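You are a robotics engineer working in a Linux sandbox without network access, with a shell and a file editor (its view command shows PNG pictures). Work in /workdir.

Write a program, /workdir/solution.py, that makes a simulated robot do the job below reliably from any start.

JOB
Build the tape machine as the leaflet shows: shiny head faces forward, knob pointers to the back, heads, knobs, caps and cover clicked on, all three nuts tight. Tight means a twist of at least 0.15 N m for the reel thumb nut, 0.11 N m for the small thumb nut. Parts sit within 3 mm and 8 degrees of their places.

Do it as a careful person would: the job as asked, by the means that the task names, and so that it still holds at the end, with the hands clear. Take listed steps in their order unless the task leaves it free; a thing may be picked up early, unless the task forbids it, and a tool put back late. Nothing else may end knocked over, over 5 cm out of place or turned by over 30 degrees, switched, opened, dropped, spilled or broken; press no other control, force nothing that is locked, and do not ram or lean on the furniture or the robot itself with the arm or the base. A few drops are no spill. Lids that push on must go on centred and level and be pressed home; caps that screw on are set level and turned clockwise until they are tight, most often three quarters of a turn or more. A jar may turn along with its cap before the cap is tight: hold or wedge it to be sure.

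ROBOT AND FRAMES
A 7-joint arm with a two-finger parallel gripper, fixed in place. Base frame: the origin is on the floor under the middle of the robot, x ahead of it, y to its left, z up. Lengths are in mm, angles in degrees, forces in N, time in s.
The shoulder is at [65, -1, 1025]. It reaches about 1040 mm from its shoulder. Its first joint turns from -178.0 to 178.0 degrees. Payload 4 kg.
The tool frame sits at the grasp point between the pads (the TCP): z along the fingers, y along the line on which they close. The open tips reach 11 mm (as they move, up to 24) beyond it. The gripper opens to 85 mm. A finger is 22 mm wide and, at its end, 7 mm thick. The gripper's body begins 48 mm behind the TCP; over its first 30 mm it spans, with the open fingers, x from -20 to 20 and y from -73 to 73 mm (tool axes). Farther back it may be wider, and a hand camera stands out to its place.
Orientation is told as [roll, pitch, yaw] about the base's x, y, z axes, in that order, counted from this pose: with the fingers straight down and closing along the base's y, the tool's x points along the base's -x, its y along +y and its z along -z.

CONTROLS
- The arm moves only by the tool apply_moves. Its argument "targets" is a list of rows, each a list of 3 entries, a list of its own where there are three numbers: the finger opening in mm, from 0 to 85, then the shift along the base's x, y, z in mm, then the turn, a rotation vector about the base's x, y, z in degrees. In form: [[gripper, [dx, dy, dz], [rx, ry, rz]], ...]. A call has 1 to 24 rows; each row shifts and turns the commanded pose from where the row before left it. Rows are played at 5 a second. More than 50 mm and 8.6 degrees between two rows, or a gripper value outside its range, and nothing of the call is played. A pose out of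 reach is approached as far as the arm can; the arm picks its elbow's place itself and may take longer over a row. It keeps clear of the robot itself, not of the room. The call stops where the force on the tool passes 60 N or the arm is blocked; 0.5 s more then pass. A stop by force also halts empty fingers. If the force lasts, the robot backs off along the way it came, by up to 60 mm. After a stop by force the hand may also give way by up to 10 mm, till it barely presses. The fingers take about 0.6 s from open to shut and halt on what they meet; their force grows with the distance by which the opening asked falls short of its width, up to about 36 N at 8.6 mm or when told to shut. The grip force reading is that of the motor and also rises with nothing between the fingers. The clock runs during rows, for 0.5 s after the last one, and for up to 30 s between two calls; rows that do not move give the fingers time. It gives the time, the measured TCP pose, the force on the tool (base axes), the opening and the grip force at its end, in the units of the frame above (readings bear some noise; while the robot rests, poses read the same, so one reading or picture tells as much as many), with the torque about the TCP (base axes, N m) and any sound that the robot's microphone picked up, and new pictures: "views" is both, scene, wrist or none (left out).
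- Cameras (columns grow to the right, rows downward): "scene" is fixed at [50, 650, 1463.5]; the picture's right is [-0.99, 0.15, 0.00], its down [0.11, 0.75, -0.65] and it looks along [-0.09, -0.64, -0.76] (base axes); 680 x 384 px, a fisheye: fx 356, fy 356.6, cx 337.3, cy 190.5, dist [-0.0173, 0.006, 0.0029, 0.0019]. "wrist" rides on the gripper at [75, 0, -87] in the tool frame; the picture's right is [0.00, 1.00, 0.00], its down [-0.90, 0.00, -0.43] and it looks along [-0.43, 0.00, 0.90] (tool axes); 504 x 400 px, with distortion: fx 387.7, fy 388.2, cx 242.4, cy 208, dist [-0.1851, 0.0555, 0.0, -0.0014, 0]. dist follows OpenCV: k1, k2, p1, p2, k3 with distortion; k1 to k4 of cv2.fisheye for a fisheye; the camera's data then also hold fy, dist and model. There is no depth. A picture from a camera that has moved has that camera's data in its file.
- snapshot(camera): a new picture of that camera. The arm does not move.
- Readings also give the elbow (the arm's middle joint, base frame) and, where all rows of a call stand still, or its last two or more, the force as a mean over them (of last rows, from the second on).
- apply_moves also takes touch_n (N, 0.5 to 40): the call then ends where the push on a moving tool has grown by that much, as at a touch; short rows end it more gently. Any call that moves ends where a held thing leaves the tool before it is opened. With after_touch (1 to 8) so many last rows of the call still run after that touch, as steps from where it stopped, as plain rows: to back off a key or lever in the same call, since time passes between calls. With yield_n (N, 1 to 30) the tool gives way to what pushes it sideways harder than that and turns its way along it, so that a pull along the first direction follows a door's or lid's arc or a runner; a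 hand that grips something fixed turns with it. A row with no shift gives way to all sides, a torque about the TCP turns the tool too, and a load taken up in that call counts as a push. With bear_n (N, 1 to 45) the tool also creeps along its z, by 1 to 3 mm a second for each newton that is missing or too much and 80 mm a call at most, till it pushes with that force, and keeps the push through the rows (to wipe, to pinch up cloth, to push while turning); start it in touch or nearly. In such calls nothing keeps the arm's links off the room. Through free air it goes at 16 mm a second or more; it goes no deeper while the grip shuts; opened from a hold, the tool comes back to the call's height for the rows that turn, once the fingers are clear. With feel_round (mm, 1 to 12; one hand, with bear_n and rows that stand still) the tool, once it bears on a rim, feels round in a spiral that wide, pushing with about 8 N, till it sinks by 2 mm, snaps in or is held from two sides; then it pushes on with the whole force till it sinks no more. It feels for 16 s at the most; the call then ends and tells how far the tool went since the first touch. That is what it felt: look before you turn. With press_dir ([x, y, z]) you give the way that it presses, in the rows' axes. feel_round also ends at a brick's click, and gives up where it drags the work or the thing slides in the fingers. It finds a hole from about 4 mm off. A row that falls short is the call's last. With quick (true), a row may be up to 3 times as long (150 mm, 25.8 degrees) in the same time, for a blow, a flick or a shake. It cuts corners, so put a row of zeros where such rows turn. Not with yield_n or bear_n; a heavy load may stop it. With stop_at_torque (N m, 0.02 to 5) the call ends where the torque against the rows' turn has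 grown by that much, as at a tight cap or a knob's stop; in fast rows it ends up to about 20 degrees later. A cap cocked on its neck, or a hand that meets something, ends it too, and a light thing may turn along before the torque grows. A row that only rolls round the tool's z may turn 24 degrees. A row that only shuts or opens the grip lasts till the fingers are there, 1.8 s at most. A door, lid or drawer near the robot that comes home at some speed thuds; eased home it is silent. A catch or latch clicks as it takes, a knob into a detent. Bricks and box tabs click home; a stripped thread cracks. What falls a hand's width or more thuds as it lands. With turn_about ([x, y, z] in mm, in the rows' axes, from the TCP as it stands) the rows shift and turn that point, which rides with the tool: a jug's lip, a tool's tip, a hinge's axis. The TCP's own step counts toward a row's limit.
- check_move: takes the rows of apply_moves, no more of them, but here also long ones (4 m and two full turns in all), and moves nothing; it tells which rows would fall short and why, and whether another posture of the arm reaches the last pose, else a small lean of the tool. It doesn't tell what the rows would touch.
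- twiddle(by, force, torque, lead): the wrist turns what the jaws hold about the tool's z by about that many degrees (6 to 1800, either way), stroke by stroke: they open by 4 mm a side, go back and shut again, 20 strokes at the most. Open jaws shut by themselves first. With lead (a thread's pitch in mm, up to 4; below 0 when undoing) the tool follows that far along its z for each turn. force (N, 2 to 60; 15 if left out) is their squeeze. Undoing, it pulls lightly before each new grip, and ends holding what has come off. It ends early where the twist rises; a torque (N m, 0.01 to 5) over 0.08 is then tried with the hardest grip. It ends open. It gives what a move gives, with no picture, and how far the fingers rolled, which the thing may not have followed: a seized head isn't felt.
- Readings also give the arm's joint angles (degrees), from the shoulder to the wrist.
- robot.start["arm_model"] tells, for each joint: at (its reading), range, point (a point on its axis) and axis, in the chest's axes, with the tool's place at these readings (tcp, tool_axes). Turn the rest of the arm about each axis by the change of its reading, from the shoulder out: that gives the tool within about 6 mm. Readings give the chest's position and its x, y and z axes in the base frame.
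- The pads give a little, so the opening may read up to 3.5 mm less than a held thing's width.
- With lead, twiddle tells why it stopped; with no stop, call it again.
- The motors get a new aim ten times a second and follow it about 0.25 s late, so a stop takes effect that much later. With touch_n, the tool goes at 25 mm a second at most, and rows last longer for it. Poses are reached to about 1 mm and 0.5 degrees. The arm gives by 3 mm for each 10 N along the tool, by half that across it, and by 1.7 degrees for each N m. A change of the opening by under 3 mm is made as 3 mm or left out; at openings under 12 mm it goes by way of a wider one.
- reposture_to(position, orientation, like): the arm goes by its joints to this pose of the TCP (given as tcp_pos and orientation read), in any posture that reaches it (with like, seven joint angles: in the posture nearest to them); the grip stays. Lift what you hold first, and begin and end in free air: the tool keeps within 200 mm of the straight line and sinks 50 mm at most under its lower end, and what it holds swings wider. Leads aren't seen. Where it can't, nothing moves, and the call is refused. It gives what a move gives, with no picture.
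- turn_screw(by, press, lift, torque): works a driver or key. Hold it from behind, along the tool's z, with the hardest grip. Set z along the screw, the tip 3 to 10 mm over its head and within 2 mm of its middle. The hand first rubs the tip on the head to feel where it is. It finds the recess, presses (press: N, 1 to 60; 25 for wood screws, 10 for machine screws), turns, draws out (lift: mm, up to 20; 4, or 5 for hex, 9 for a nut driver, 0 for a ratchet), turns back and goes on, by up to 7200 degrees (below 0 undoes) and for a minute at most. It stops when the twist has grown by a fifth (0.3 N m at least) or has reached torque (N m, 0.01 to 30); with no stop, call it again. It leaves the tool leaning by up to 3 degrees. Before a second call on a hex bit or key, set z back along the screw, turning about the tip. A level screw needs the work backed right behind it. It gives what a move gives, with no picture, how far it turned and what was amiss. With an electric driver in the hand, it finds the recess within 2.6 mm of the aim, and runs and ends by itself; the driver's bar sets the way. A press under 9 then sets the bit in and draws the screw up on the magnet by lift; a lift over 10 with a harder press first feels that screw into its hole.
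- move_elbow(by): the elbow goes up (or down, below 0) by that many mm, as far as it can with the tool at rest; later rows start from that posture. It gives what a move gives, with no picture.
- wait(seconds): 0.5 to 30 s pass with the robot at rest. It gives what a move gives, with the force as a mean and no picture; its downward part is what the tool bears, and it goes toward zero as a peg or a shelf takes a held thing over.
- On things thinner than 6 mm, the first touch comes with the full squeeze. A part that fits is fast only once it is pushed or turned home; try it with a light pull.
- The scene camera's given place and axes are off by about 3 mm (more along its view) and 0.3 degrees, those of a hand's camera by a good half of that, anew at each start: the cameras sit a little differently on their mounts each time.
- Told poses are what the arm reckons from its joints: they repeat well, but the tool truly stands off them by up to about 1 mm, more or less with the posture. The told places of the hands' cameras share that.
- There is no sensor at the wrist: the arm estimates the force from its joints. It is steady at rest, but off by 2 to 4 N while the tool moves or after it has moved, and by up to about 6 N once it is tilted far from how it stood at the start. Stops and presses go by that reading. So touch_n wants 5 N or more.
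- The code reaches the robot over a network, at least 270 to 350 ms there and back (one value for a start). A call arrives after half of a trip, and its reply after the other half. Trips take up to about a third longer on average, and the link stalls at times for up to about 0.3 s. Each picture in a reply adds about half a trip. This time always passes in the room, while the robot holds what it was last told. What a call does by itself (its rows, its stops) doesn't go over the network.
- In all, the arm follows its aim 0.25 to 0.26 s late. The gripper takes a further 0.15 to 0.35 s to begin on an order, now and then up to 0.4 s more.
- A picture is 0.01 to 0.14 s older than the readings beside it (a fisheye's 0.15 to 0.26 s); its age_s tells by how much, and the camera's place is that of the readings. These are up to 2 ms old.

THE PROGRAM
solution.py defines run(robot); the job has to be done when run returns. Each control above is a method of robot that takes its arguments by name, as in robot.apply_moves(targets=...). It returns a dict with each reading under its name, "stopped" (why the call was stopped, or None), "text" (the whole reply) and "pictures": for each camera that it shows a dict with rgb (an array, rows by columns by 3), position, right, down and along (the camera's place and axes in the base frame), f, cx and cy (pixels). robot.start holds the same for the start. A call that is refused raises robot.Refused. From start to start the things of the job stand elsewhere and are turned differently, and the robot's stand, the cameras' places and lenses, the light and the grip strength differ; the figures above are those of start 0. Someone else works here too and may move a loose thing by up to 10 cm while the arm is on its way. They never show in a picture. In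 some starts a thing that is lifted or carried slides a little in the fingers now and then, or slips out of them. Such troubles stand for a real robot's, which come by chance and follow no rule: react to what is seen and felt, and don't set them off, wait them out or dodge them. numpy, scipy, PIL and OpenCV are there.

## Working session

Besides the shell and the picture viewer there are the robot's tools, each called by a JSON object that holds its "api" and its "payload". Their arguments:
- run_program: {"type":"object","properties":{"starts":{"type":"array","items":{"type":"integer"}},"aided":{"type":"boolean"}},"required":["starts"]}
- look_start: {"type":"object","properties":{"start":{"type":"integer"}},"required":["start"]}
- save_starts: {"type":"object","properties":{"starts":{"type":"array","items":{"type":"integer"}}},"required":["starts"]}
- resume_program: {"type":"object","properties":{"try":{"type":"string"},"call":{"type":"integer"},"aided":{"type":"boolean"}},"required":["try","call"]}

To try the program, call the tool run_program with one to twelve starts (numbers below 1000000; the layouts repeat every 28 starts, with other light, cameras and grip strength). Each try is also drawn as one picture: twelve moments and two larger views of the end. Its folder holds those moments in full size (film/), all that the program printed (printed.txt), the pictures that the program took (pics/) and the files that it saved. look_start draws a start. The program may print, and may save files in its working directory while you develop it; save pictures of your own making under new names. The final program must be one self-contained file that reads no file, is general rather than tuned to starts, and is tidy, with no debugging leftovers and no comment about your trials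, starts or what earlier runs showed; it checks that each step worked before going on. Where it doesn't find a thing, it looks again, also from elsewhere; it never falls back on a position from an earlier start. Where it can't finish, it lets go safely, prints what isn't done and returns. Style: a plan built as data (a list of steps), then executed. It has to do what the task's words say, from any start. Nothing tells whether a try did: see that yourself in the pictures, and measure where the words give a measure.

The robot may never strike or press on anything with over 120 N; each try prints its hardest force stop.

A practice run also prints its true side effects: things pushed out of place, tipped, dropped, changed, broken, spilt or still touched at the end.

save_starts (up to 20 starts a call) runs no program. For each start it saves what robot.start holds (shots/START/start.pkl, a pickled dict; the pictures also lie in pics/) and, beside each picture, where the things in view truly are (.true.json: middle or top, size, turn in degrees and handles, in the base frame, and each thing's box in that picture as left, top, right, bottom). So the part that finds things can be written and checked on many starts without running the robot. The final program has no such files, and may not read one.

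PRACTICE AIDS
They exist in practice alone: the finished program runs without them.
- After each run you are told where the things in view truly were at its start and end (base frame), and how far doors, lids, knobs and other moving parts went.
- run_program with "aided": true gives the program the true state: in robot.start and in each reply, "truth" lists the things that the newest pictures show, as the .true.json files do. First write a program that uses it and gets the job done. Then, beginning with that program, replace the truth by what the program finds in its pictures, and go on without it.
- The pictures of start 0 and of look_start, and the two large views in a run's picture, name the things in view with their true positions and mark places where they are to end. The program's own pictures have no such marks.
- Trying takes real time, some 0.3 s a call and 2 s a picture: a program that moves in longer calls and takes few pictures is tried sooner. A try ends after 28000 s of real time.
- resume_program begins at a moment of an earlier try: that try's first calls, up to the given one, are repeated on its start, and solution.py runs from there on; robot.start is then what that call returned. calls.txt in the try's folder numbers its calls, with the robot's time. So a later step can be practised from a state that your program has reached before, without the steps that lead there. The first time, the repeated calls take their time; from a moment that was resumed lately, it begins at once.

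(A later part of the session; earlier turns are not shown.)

View /workdir/v/a.png

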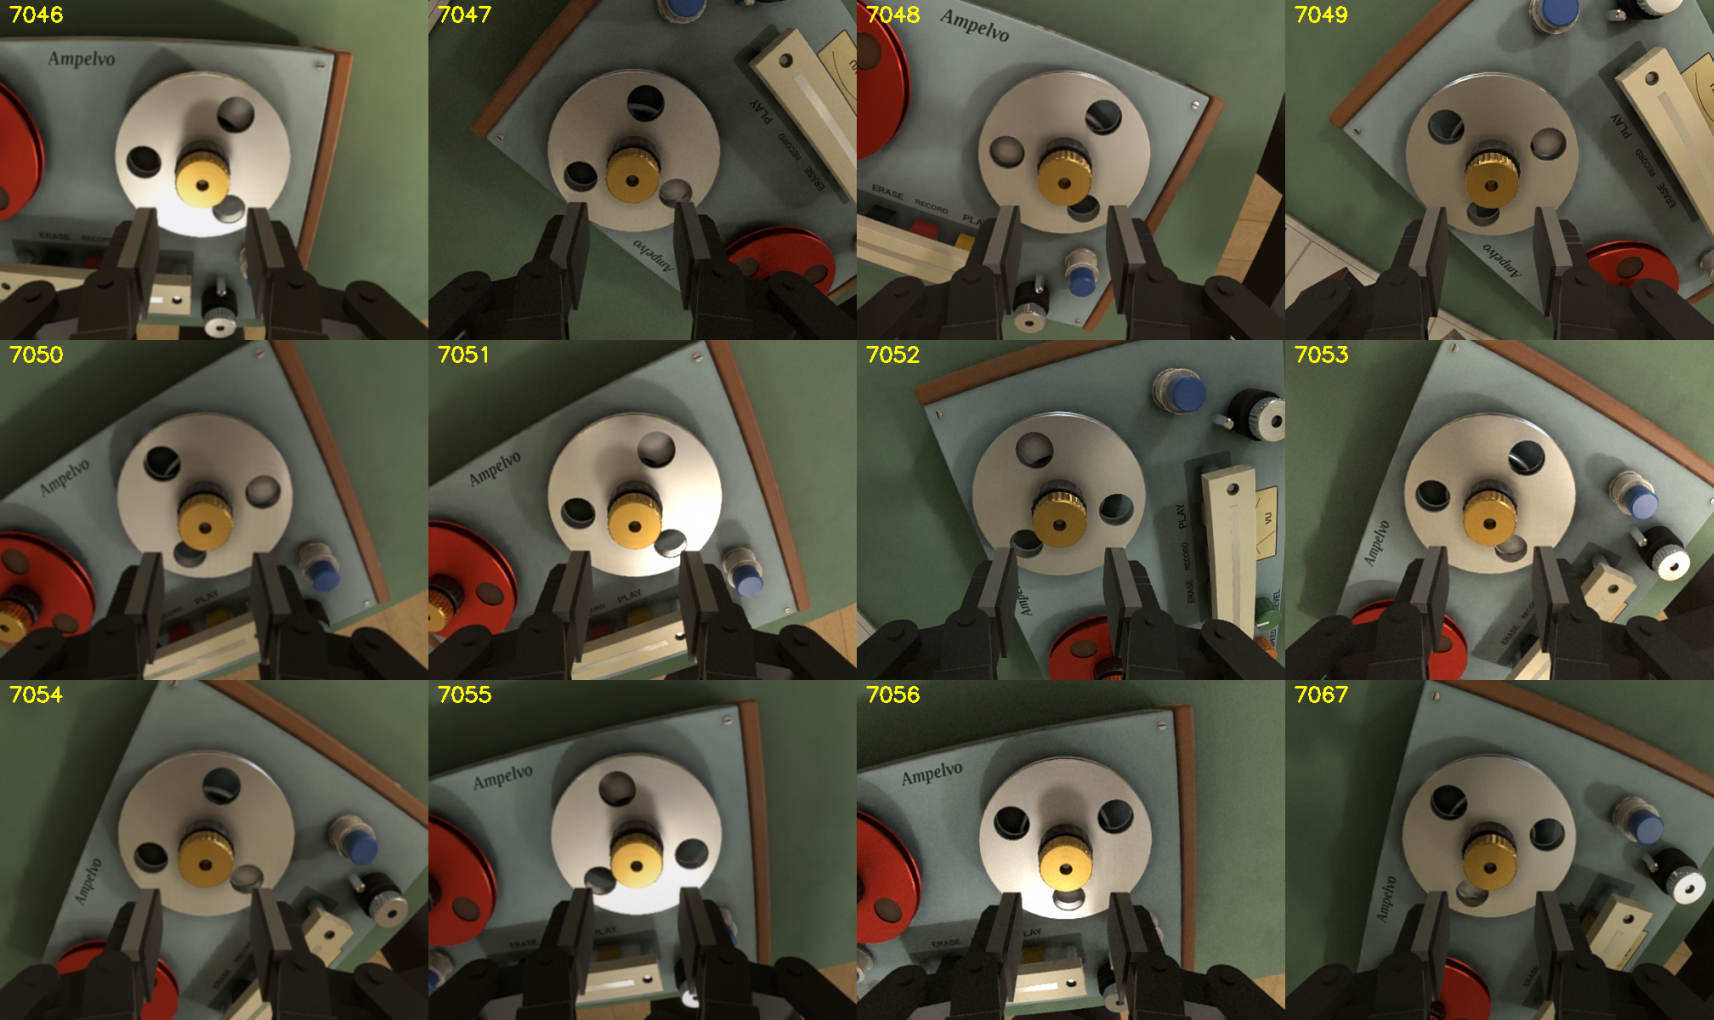

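```bash
cd /workdir && cat tools/fin.py tools/pv.py; ls -d */ | head -50; ls tries 2>/dev/null | tail -20
```

```text
exec(open('/workdir/tools/ld.py').read())
import json
ims=[]
for d in sorted(glob.glob(f'/workdir/runs/{sys.argv[1]}_*')):
    J=sorted(glob.glob(d+'/pics/*_wrist.json'),key=lambda j:int(os.path.basename(j).split('_')[0])); seq=[]
    for j in J:
        c=json.load(open(j)); a,dn,r=(np.array(c[k]) for k in('along','down','right'))
        x=0.43*a+0.903*dn
        seq.append((int(os.path.basename(j).split('_')[0]),round(np.degrees(np.arcsin(-x[2]))),round(c['position'][2])))
    print(d[-4:],len(J),'high/odd views:',[s for s in seq if s[0]>26 and (s[2]>1012 and abs(s[1])>2 or s[1] in(5,-8,-9,-7))])
    pick=[J[-1]]
    ims.append(cv2.imread(J[-1].replace('json','png')))
    cv2.putText(ims[-1],d[-4:],(10,25),0,.8,(0,255,255),2)
cv2.imwrite('/workdir/v/a.png',cv2.resize(mont(ims,4),None,fx=.85,fy=.85,interpolation=cv2.INTER_AREA))
# views rebuilt from the pictures of any run (no replies needed)
exec(open('/workdir/tools/st.py').read().split("def draw")[0])
import json
def pics(run): return sorted(int(os.path.basename(f)[:3]) for f in glob.glob(f'/workdir/runs/{run}/pics/*_wrist.png'))
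def PV(run,n,lens,opening=85.):
    p=json.load(open(f'/workdir/runs/{run}/pics/{n:03d}_wrist.json')); p['rgb']=cv2.imread(f'/workdir/runs/{run}/pics/{n:03d}_wrist.png')[...,::-1]
    for k in('position','right','down','along'): p[k]=np.array(p[k])
    C=np.array([p['right'],p['down'],p['along']]).T; c=np.array([[0,1,0],[.9025,0,.4308],[.4308,0,-.9025]]).T
    u,_,v=np.linalg.svd(C@c.T); h=np.eye(4); h[:3,:3]=u@v; h[:3,3]=p['position']-h[:3,:3]@np.array(CAMERA)
    return View(p,lens,h,opening)
def cut(v,c,half,size=150):
    u=v.project(np.array([c],float))[0]; h=half*390/length(v.eye-c); s=size/2/h; M=np.array([[s,0,size/2-s*u[0]],[0,s,size/2-s*u[1]]])
    im=cv2.warpAffine(np.ascontiguousarray(v.told['rgb'][...,::-1]),M,(size,size),flags=cv2.INTER_CUBIC)
    return (255*(im/255.)**.7).astype(np.uint8),M
def overlay(v,k,f,c,size=200):
    im,M=cut(v,c,k.radius*1.2+10,size); R=k.solid.ridges; e=carry(inverse(f),v.eye)-R[:,:3]; a,b=(e*R[:,6:9]).sum(1)>0,(e*R[:,9:12]).sum(1)>0
    for p in v.project(carry(f,R[(a!=b)|(a&b&(R[:,5]==0)),:3]))@M[:,:2].T+M[:,2]: cv2.circle(im,tuple((p*16).astype(int).tolist()),14,(255,0,255),-1,cv2.LINE_AA,4)
    return im
def parts_of(views,k,f):
    o=[]
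    for v in views:
        L=Likeness(v,k.solid); F=f[None]; sk,w=L.of_paints(F,L.skin)
        o.append((L.of_ridges(F,1.0)[0],(sk/(w+1e-3))[0],.3*L.of_paints(F,L.details)[0][0]))
    return np.array(o)
__pycache__/
dev/
pics/
runs/
shots/
src/
src_017/
src_024/
src_025/
src_026/
src_028/
src_029/
src_034/
src_036/
src_042/
src_044/
start0/
tools/
v/
```

```bash
cd /workdir && ls runs/044_7046 && cat runs/044_7046/printed.txt | tail -5 && sed -n 175,200p runs/044_7046/calls.txt | cut -c1-260; cat tools/ld.py
```

```text
import pickle,glob,sys,os
os.environ.setdefault('OMP_NUM_THREADS','1')
exec(''.join(open(f).read() for f in sorted(glob.glob('/workdir/src/*.py'))))
sys.path.insert(0,'/workdir/tools'); from mont import mont
np.set_printoptions(suppress=True,precision=2,linewidth=200)
def load(run,pics=True):
    f=open(f'/workdir/runs/{run}/replies.pkl','rb'); o=[]
    while True:
        try: n,name,kw,r=pickle.load(f)
        except Exception: return o
        if pics:
            for p in r['pictures'].values(): p['rgb']=cv2.imdecode(p['rgb'],1)
        if 'tcp_pos' not in r: r={**o[-1][3],'pictures':r['pictures'],'truth':r.get('truth')}
        o.append((n,name,kw,r))
def crop(v,outline,frame,size=230,half=None,draw=True):
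    u=v.project(carry(frame,outline[:,:3])); c=(u.max(0)+u.min(0))/2; h=half or (u.max(0)-u.min(0)).max()*.8
    s=size/2/h; M=np.array([[s,0,size/2-s*c[0]],[0,s,size/2-s*c[1]]])
    im=cv2.warpAffine(np.ascontiguousarray(v.told['rgb'][...,::-1]),M,(size,size),flags=cv2.INTER_CUBIC)
    im=(255*(im/255.)**.7).astype(np.uint8)
    if draw:
        for p in (u-c)*s+size/2: cv2.circle(im,tuple((p*16).astype(int).tolist()),12,(0,255,0),-1,cv2.LINE_AA,4)
    return im
def RV(r,lens): return View(r['pictures']['wrist'],lens,pose(*r['tcp_pos'],*r['orientation'][::-1]),r['gripper_width'])
def load_n(run,N):
    f=open(f'/workdir/runs/{run}/replies.pkl','rb'); o=[]
    for _ in range(N):
        try: n,name,kw,r=pickle.load(f)
        except Exception: break
        for p in r['pictures'].values(): p['rgb']=cv2.imdecode(p['rgb'],1)
        if 'tcp_pos' not in r: r={**o[-1][3],'pictures':r['pictures'],'truth':r.get('truth')}
        o.append((n,name,kw,r))
    return ols: cannot access 'runs/044_7046': No such file or directory
```

```bash
cd /workdir && cat > tools/pre.py <<'E'
exec(open('/workdir/tools/ld.py').read())
ev={7046:[187],7048:[75,291,318],7050:[93,415,477,511],7052:[208,256,280],7054:[232],7055:[93],7067:[85,111,137,210,234,383,406,429,485,503]}
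rows=[]
for s,ns in ev.items():
    P=sorted(int(os.path.basename(f)[:3]) for f in glob.glob(f'/workdir/runs/044_{s}/pics/*_wrist.png'))
    for n in ns:
        i=P.index(n); pick=P[i-4:i+1]+[P[min(i+5,len(P)-1)]]
        r=[]
        for k in pick:
            im=cv2.imread(f'/workdir/runs/044_{s}/pics/{k:03d}_wrist.png')
            im=(255*(im/255.)**.75).astype(np.uint8)
            cv2.putText(im,f'{s} #{k}',(10,30),0,1,(0,255,255),2); r.append(cv2.resize(im,None,fx=.6,fy=.6,interpolation=cv2.INTER_AREA))
        rows.append(np.hstack(r))
for j in range(0,len(rows),6): cv2.imwrite(f'/workdir/v/pre{j//6}.png',np.vstack(rows[j:j+6]))
print(len(rows))
E
python3 tools/pre.py
```

```text
Traceback (most recent call last):
  File "/workdir/tools/pre.py", line 7, in <module>
    i=P.index(n); pick=P[i-4:i+1]+[P[min(i+5,len(P)-1)]]
ValueError: 187 is not in list
```

```bash
cd /workdir && ls -d runs/044* && d=$(ls -d runs/044*7046) && ls $d && tail -3 $d/printed.txt && sed -n 175,200p $d/calls.txt | cut -c1-260
sed -i "s#/workdir/runs/044_{s}/#/workdir/runs/{D}/#g; s#^for s,ns in ev.items():#for s,ns in ev.items():\n    D=os.path.basename(glob.glob(f'/workdir/runs/044_*{s}')[0])#" tools/pre.py && python3 tools/pre.py
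```

```text
runs/044_start7046
runs/044_start7047
runs/044_start7048
runs/044_start7049
runs/044_start7050
runs/044_start7051
runs/044_start7052
runs/044_start7053
runs/044_start7054
runs/044_start7055
runs/044_start7056
runs/044_start7067
calls.txt
film
film.png
pics
printed.txt
solution.py
The tape machine is built.
175 477.5 s apply_moves
176 479.4 s apply_moves
177 480.4 s apply_moves
178 482.3 s apply_moves
179 483.6 s apply_moves
180 486.0 s apply_moves
181 488.1 s apply_moves
182 490.1 s apply_moves
183 491.2 s apply_moves
184 492.6 s apply_moves
185 496.5 s apply_moves
186 498.7 s apply_moves
187 501.3 s apply_moves
188 502.8 s apply_moves
189 504.8 s apply_moves
190 506.5 s apply_moves
191 512.2 s apply_moves
192 513.5 s apply_moves
193 514.9 s apply_moves
194 516.3 s apply_moves
195 518.5 s apply_moves
196 520.2 s apply_moves
197 520.6 s snapshot
198 522.1 s apply_moves
199 524.2 s apply_moves
200 526.3 s apply_moves
23
```

View /workdir/v/pre0.png

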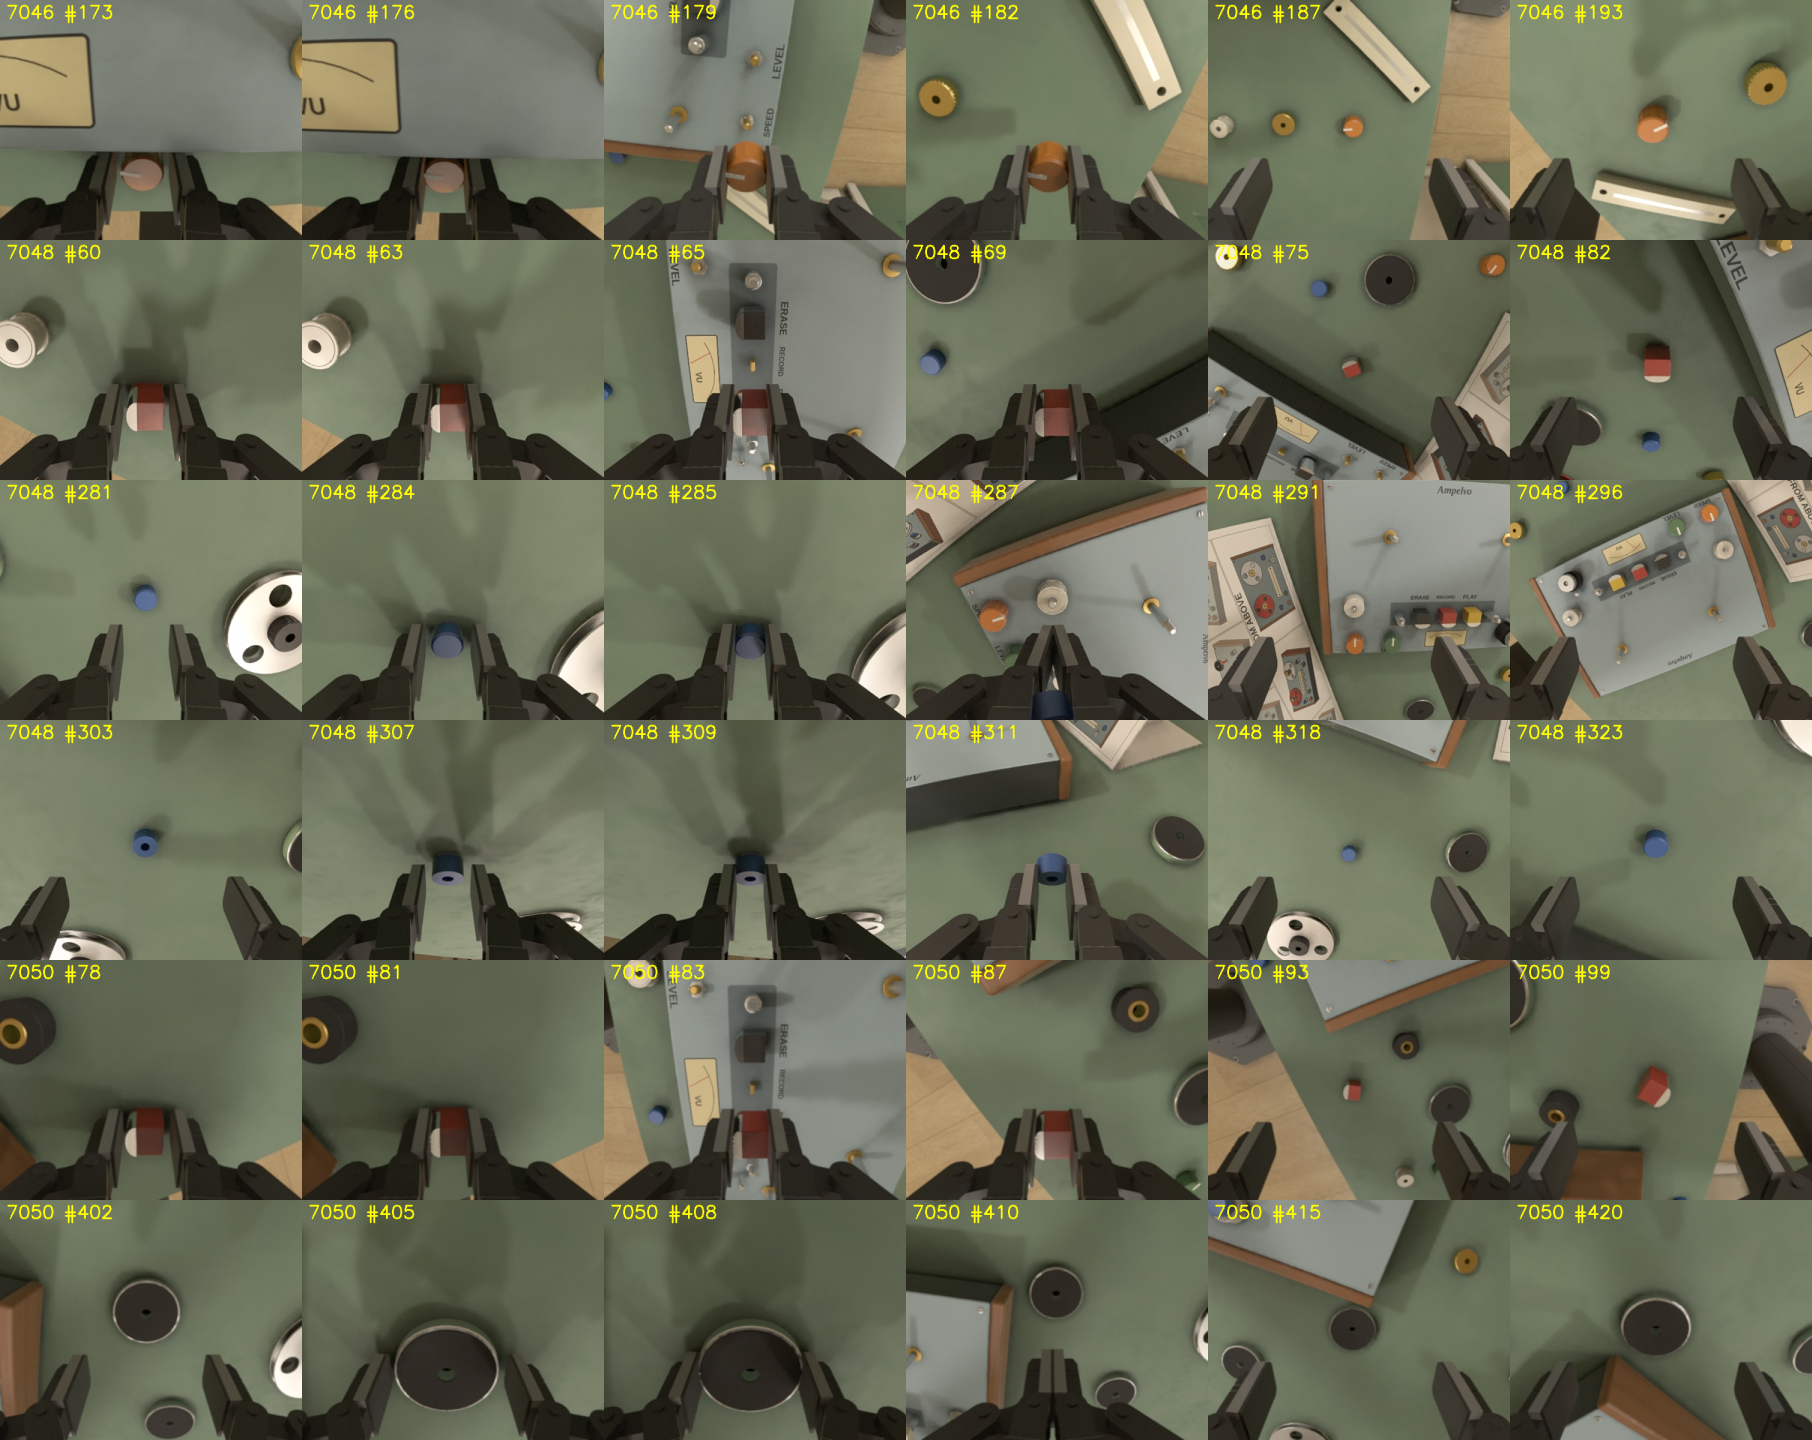

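View /workdir/v/pre1.png

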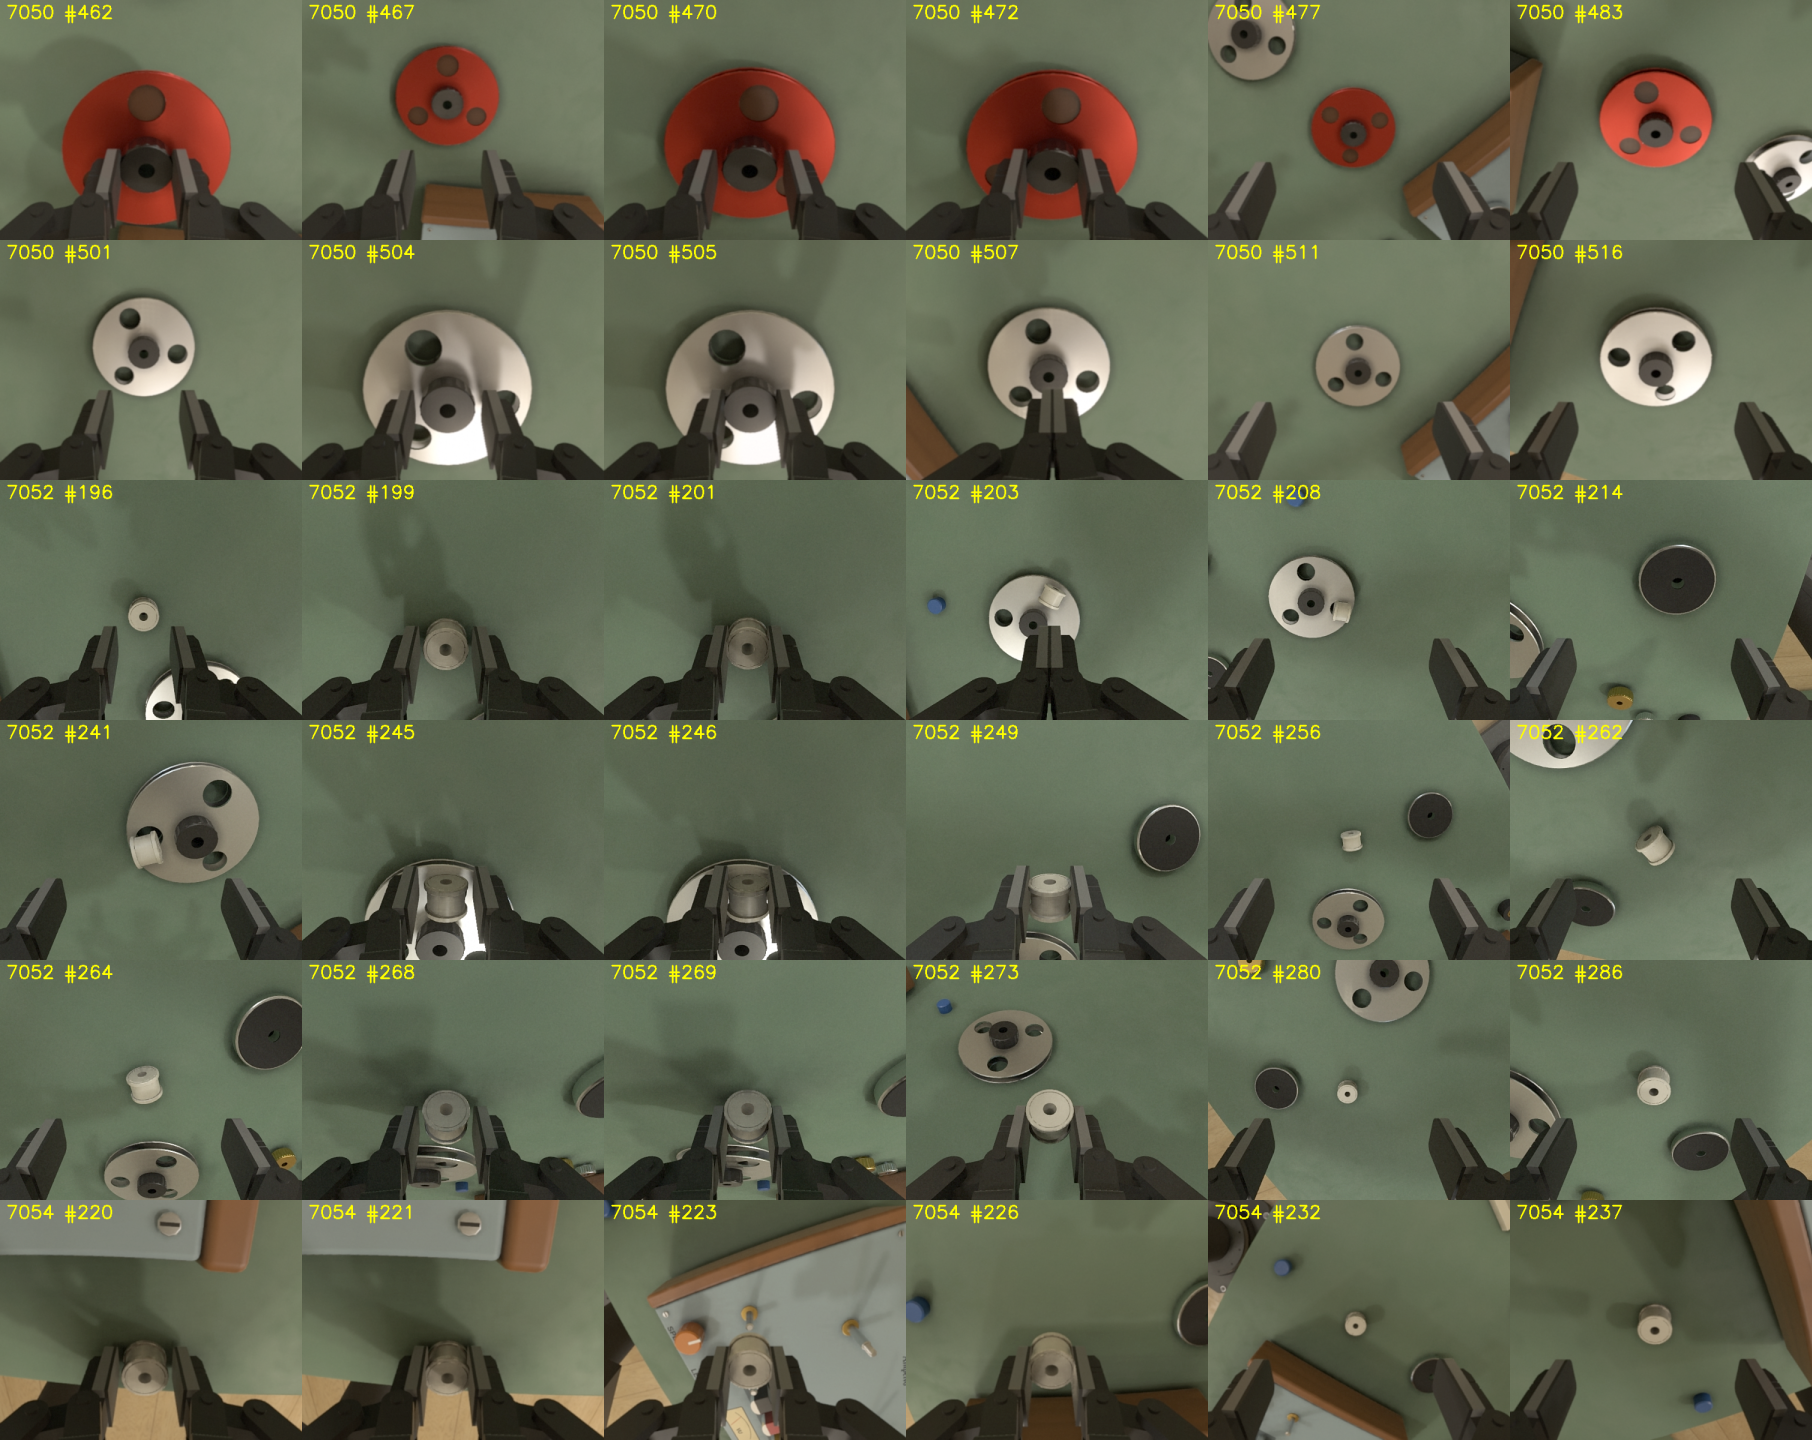

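View /workdir/v/pre2.png

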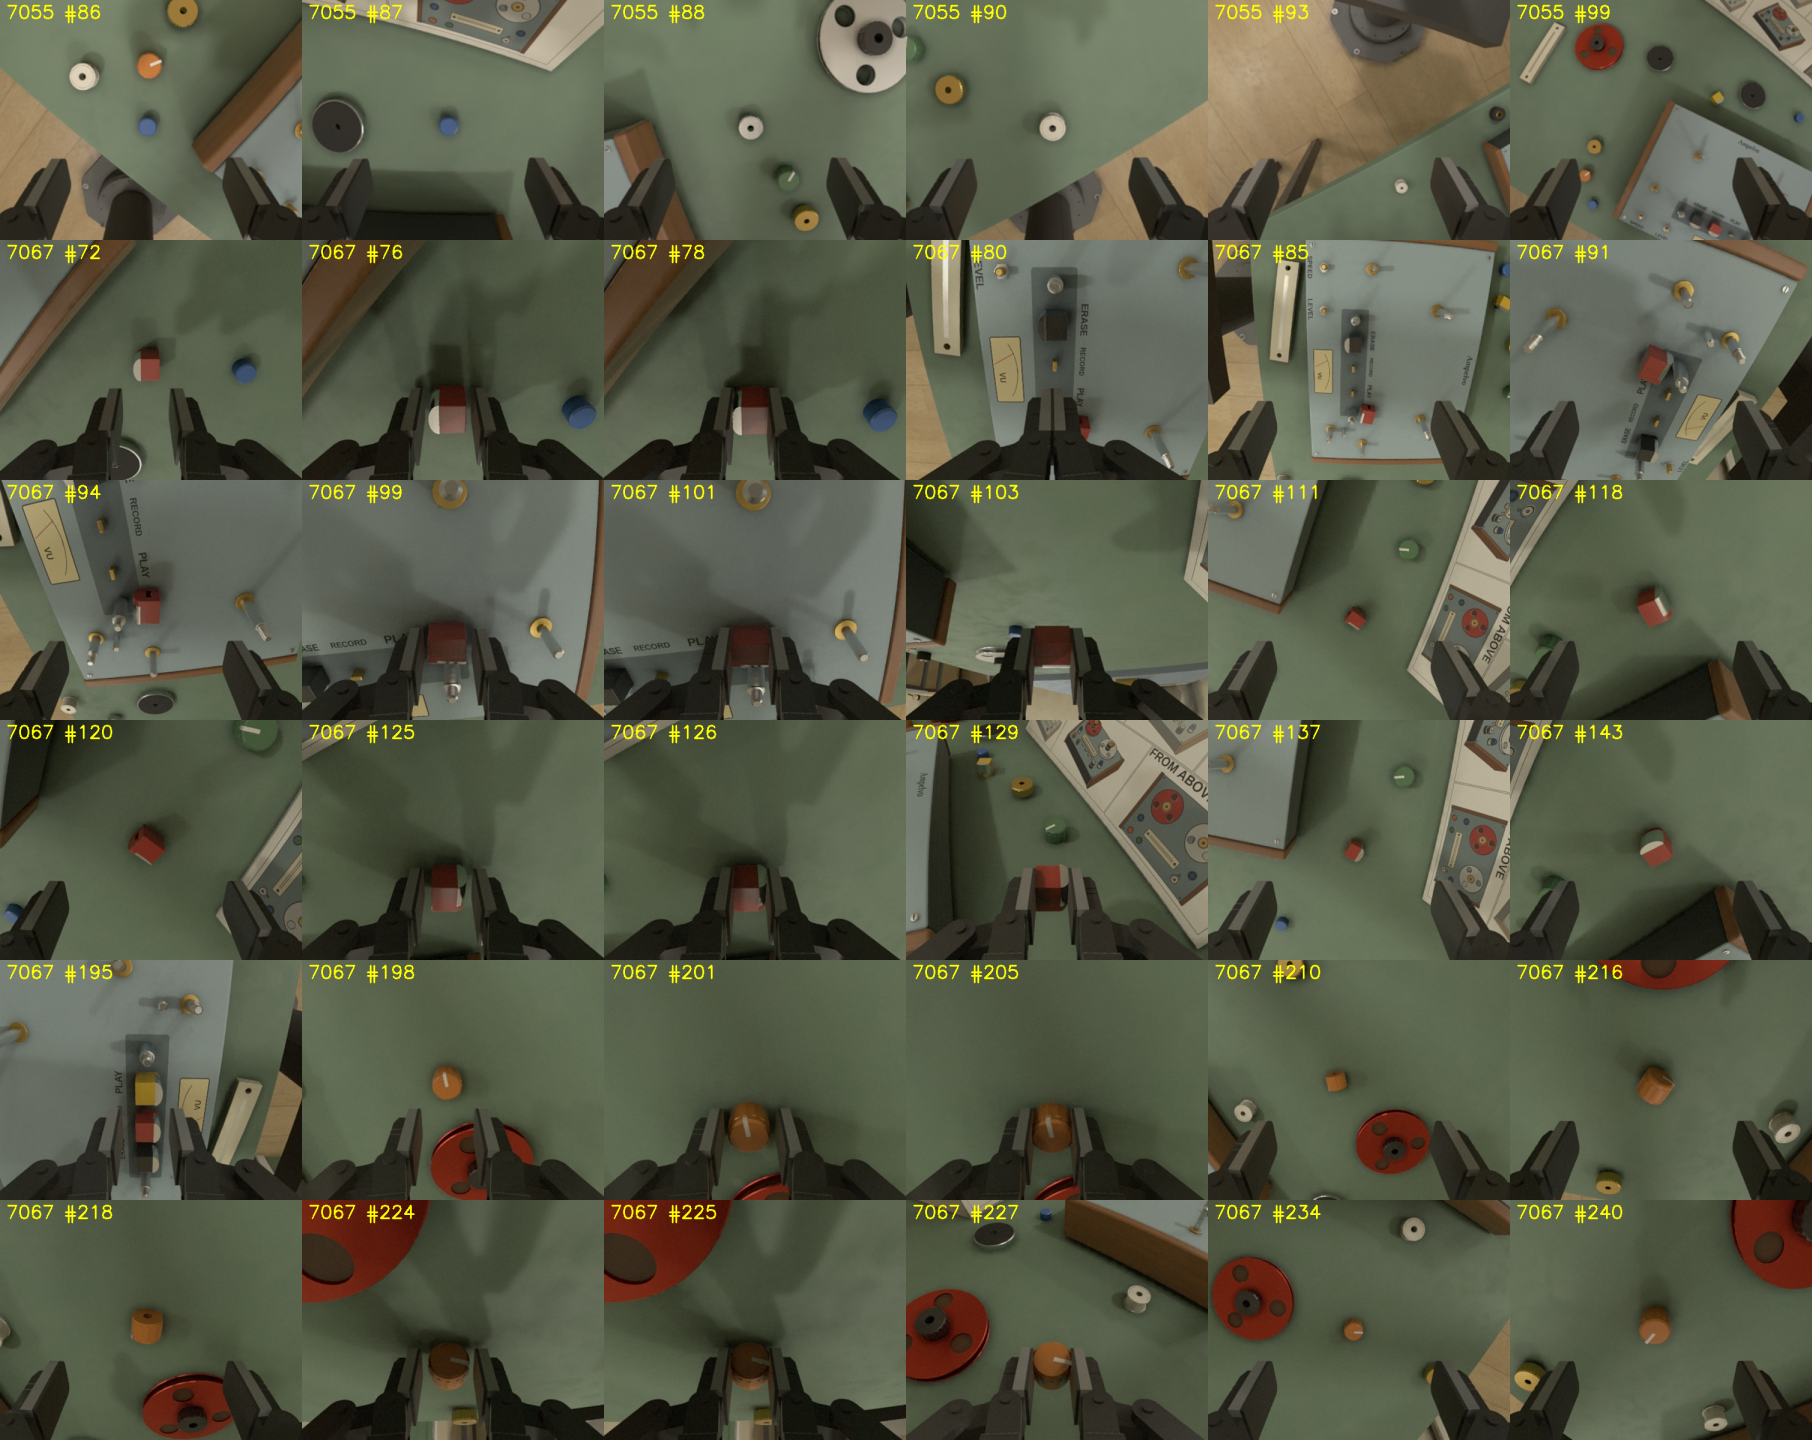

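View /workdir/v/pre3.png

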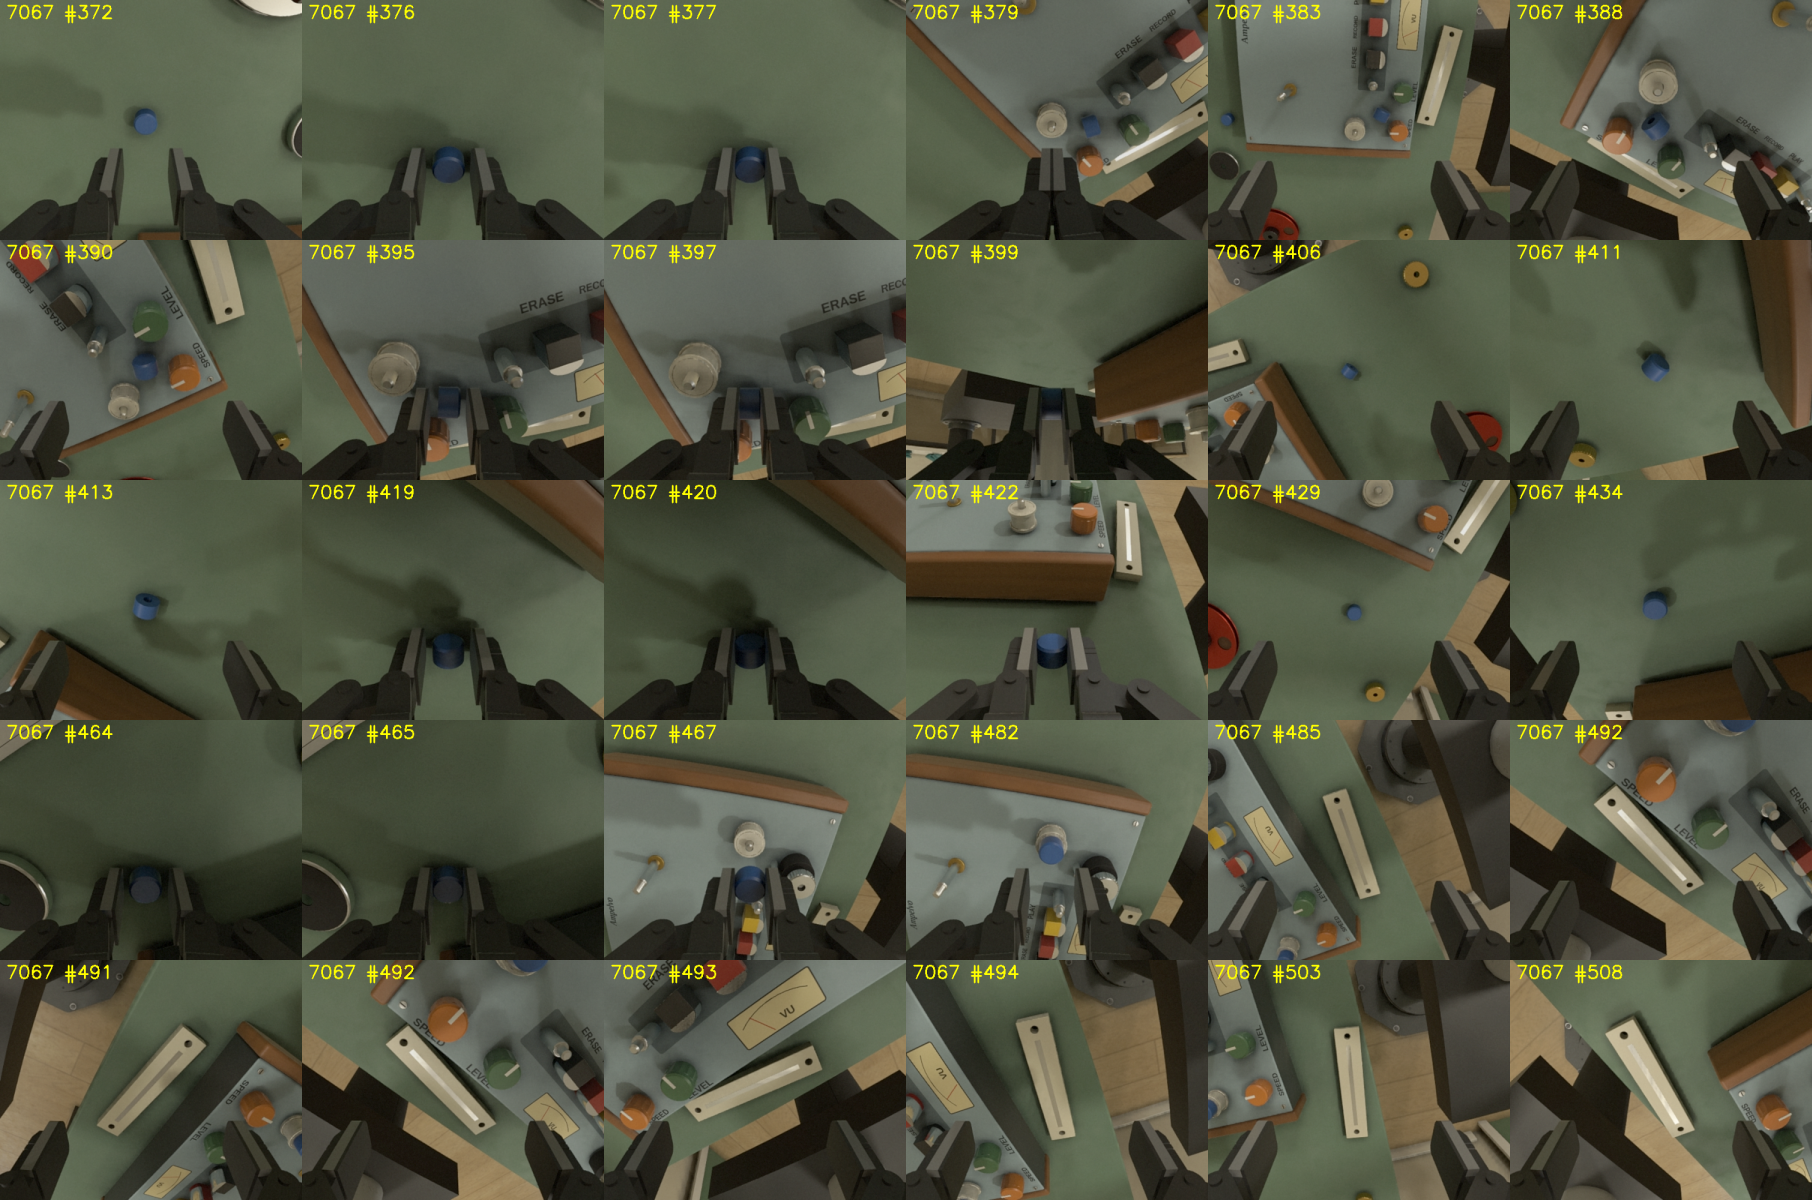

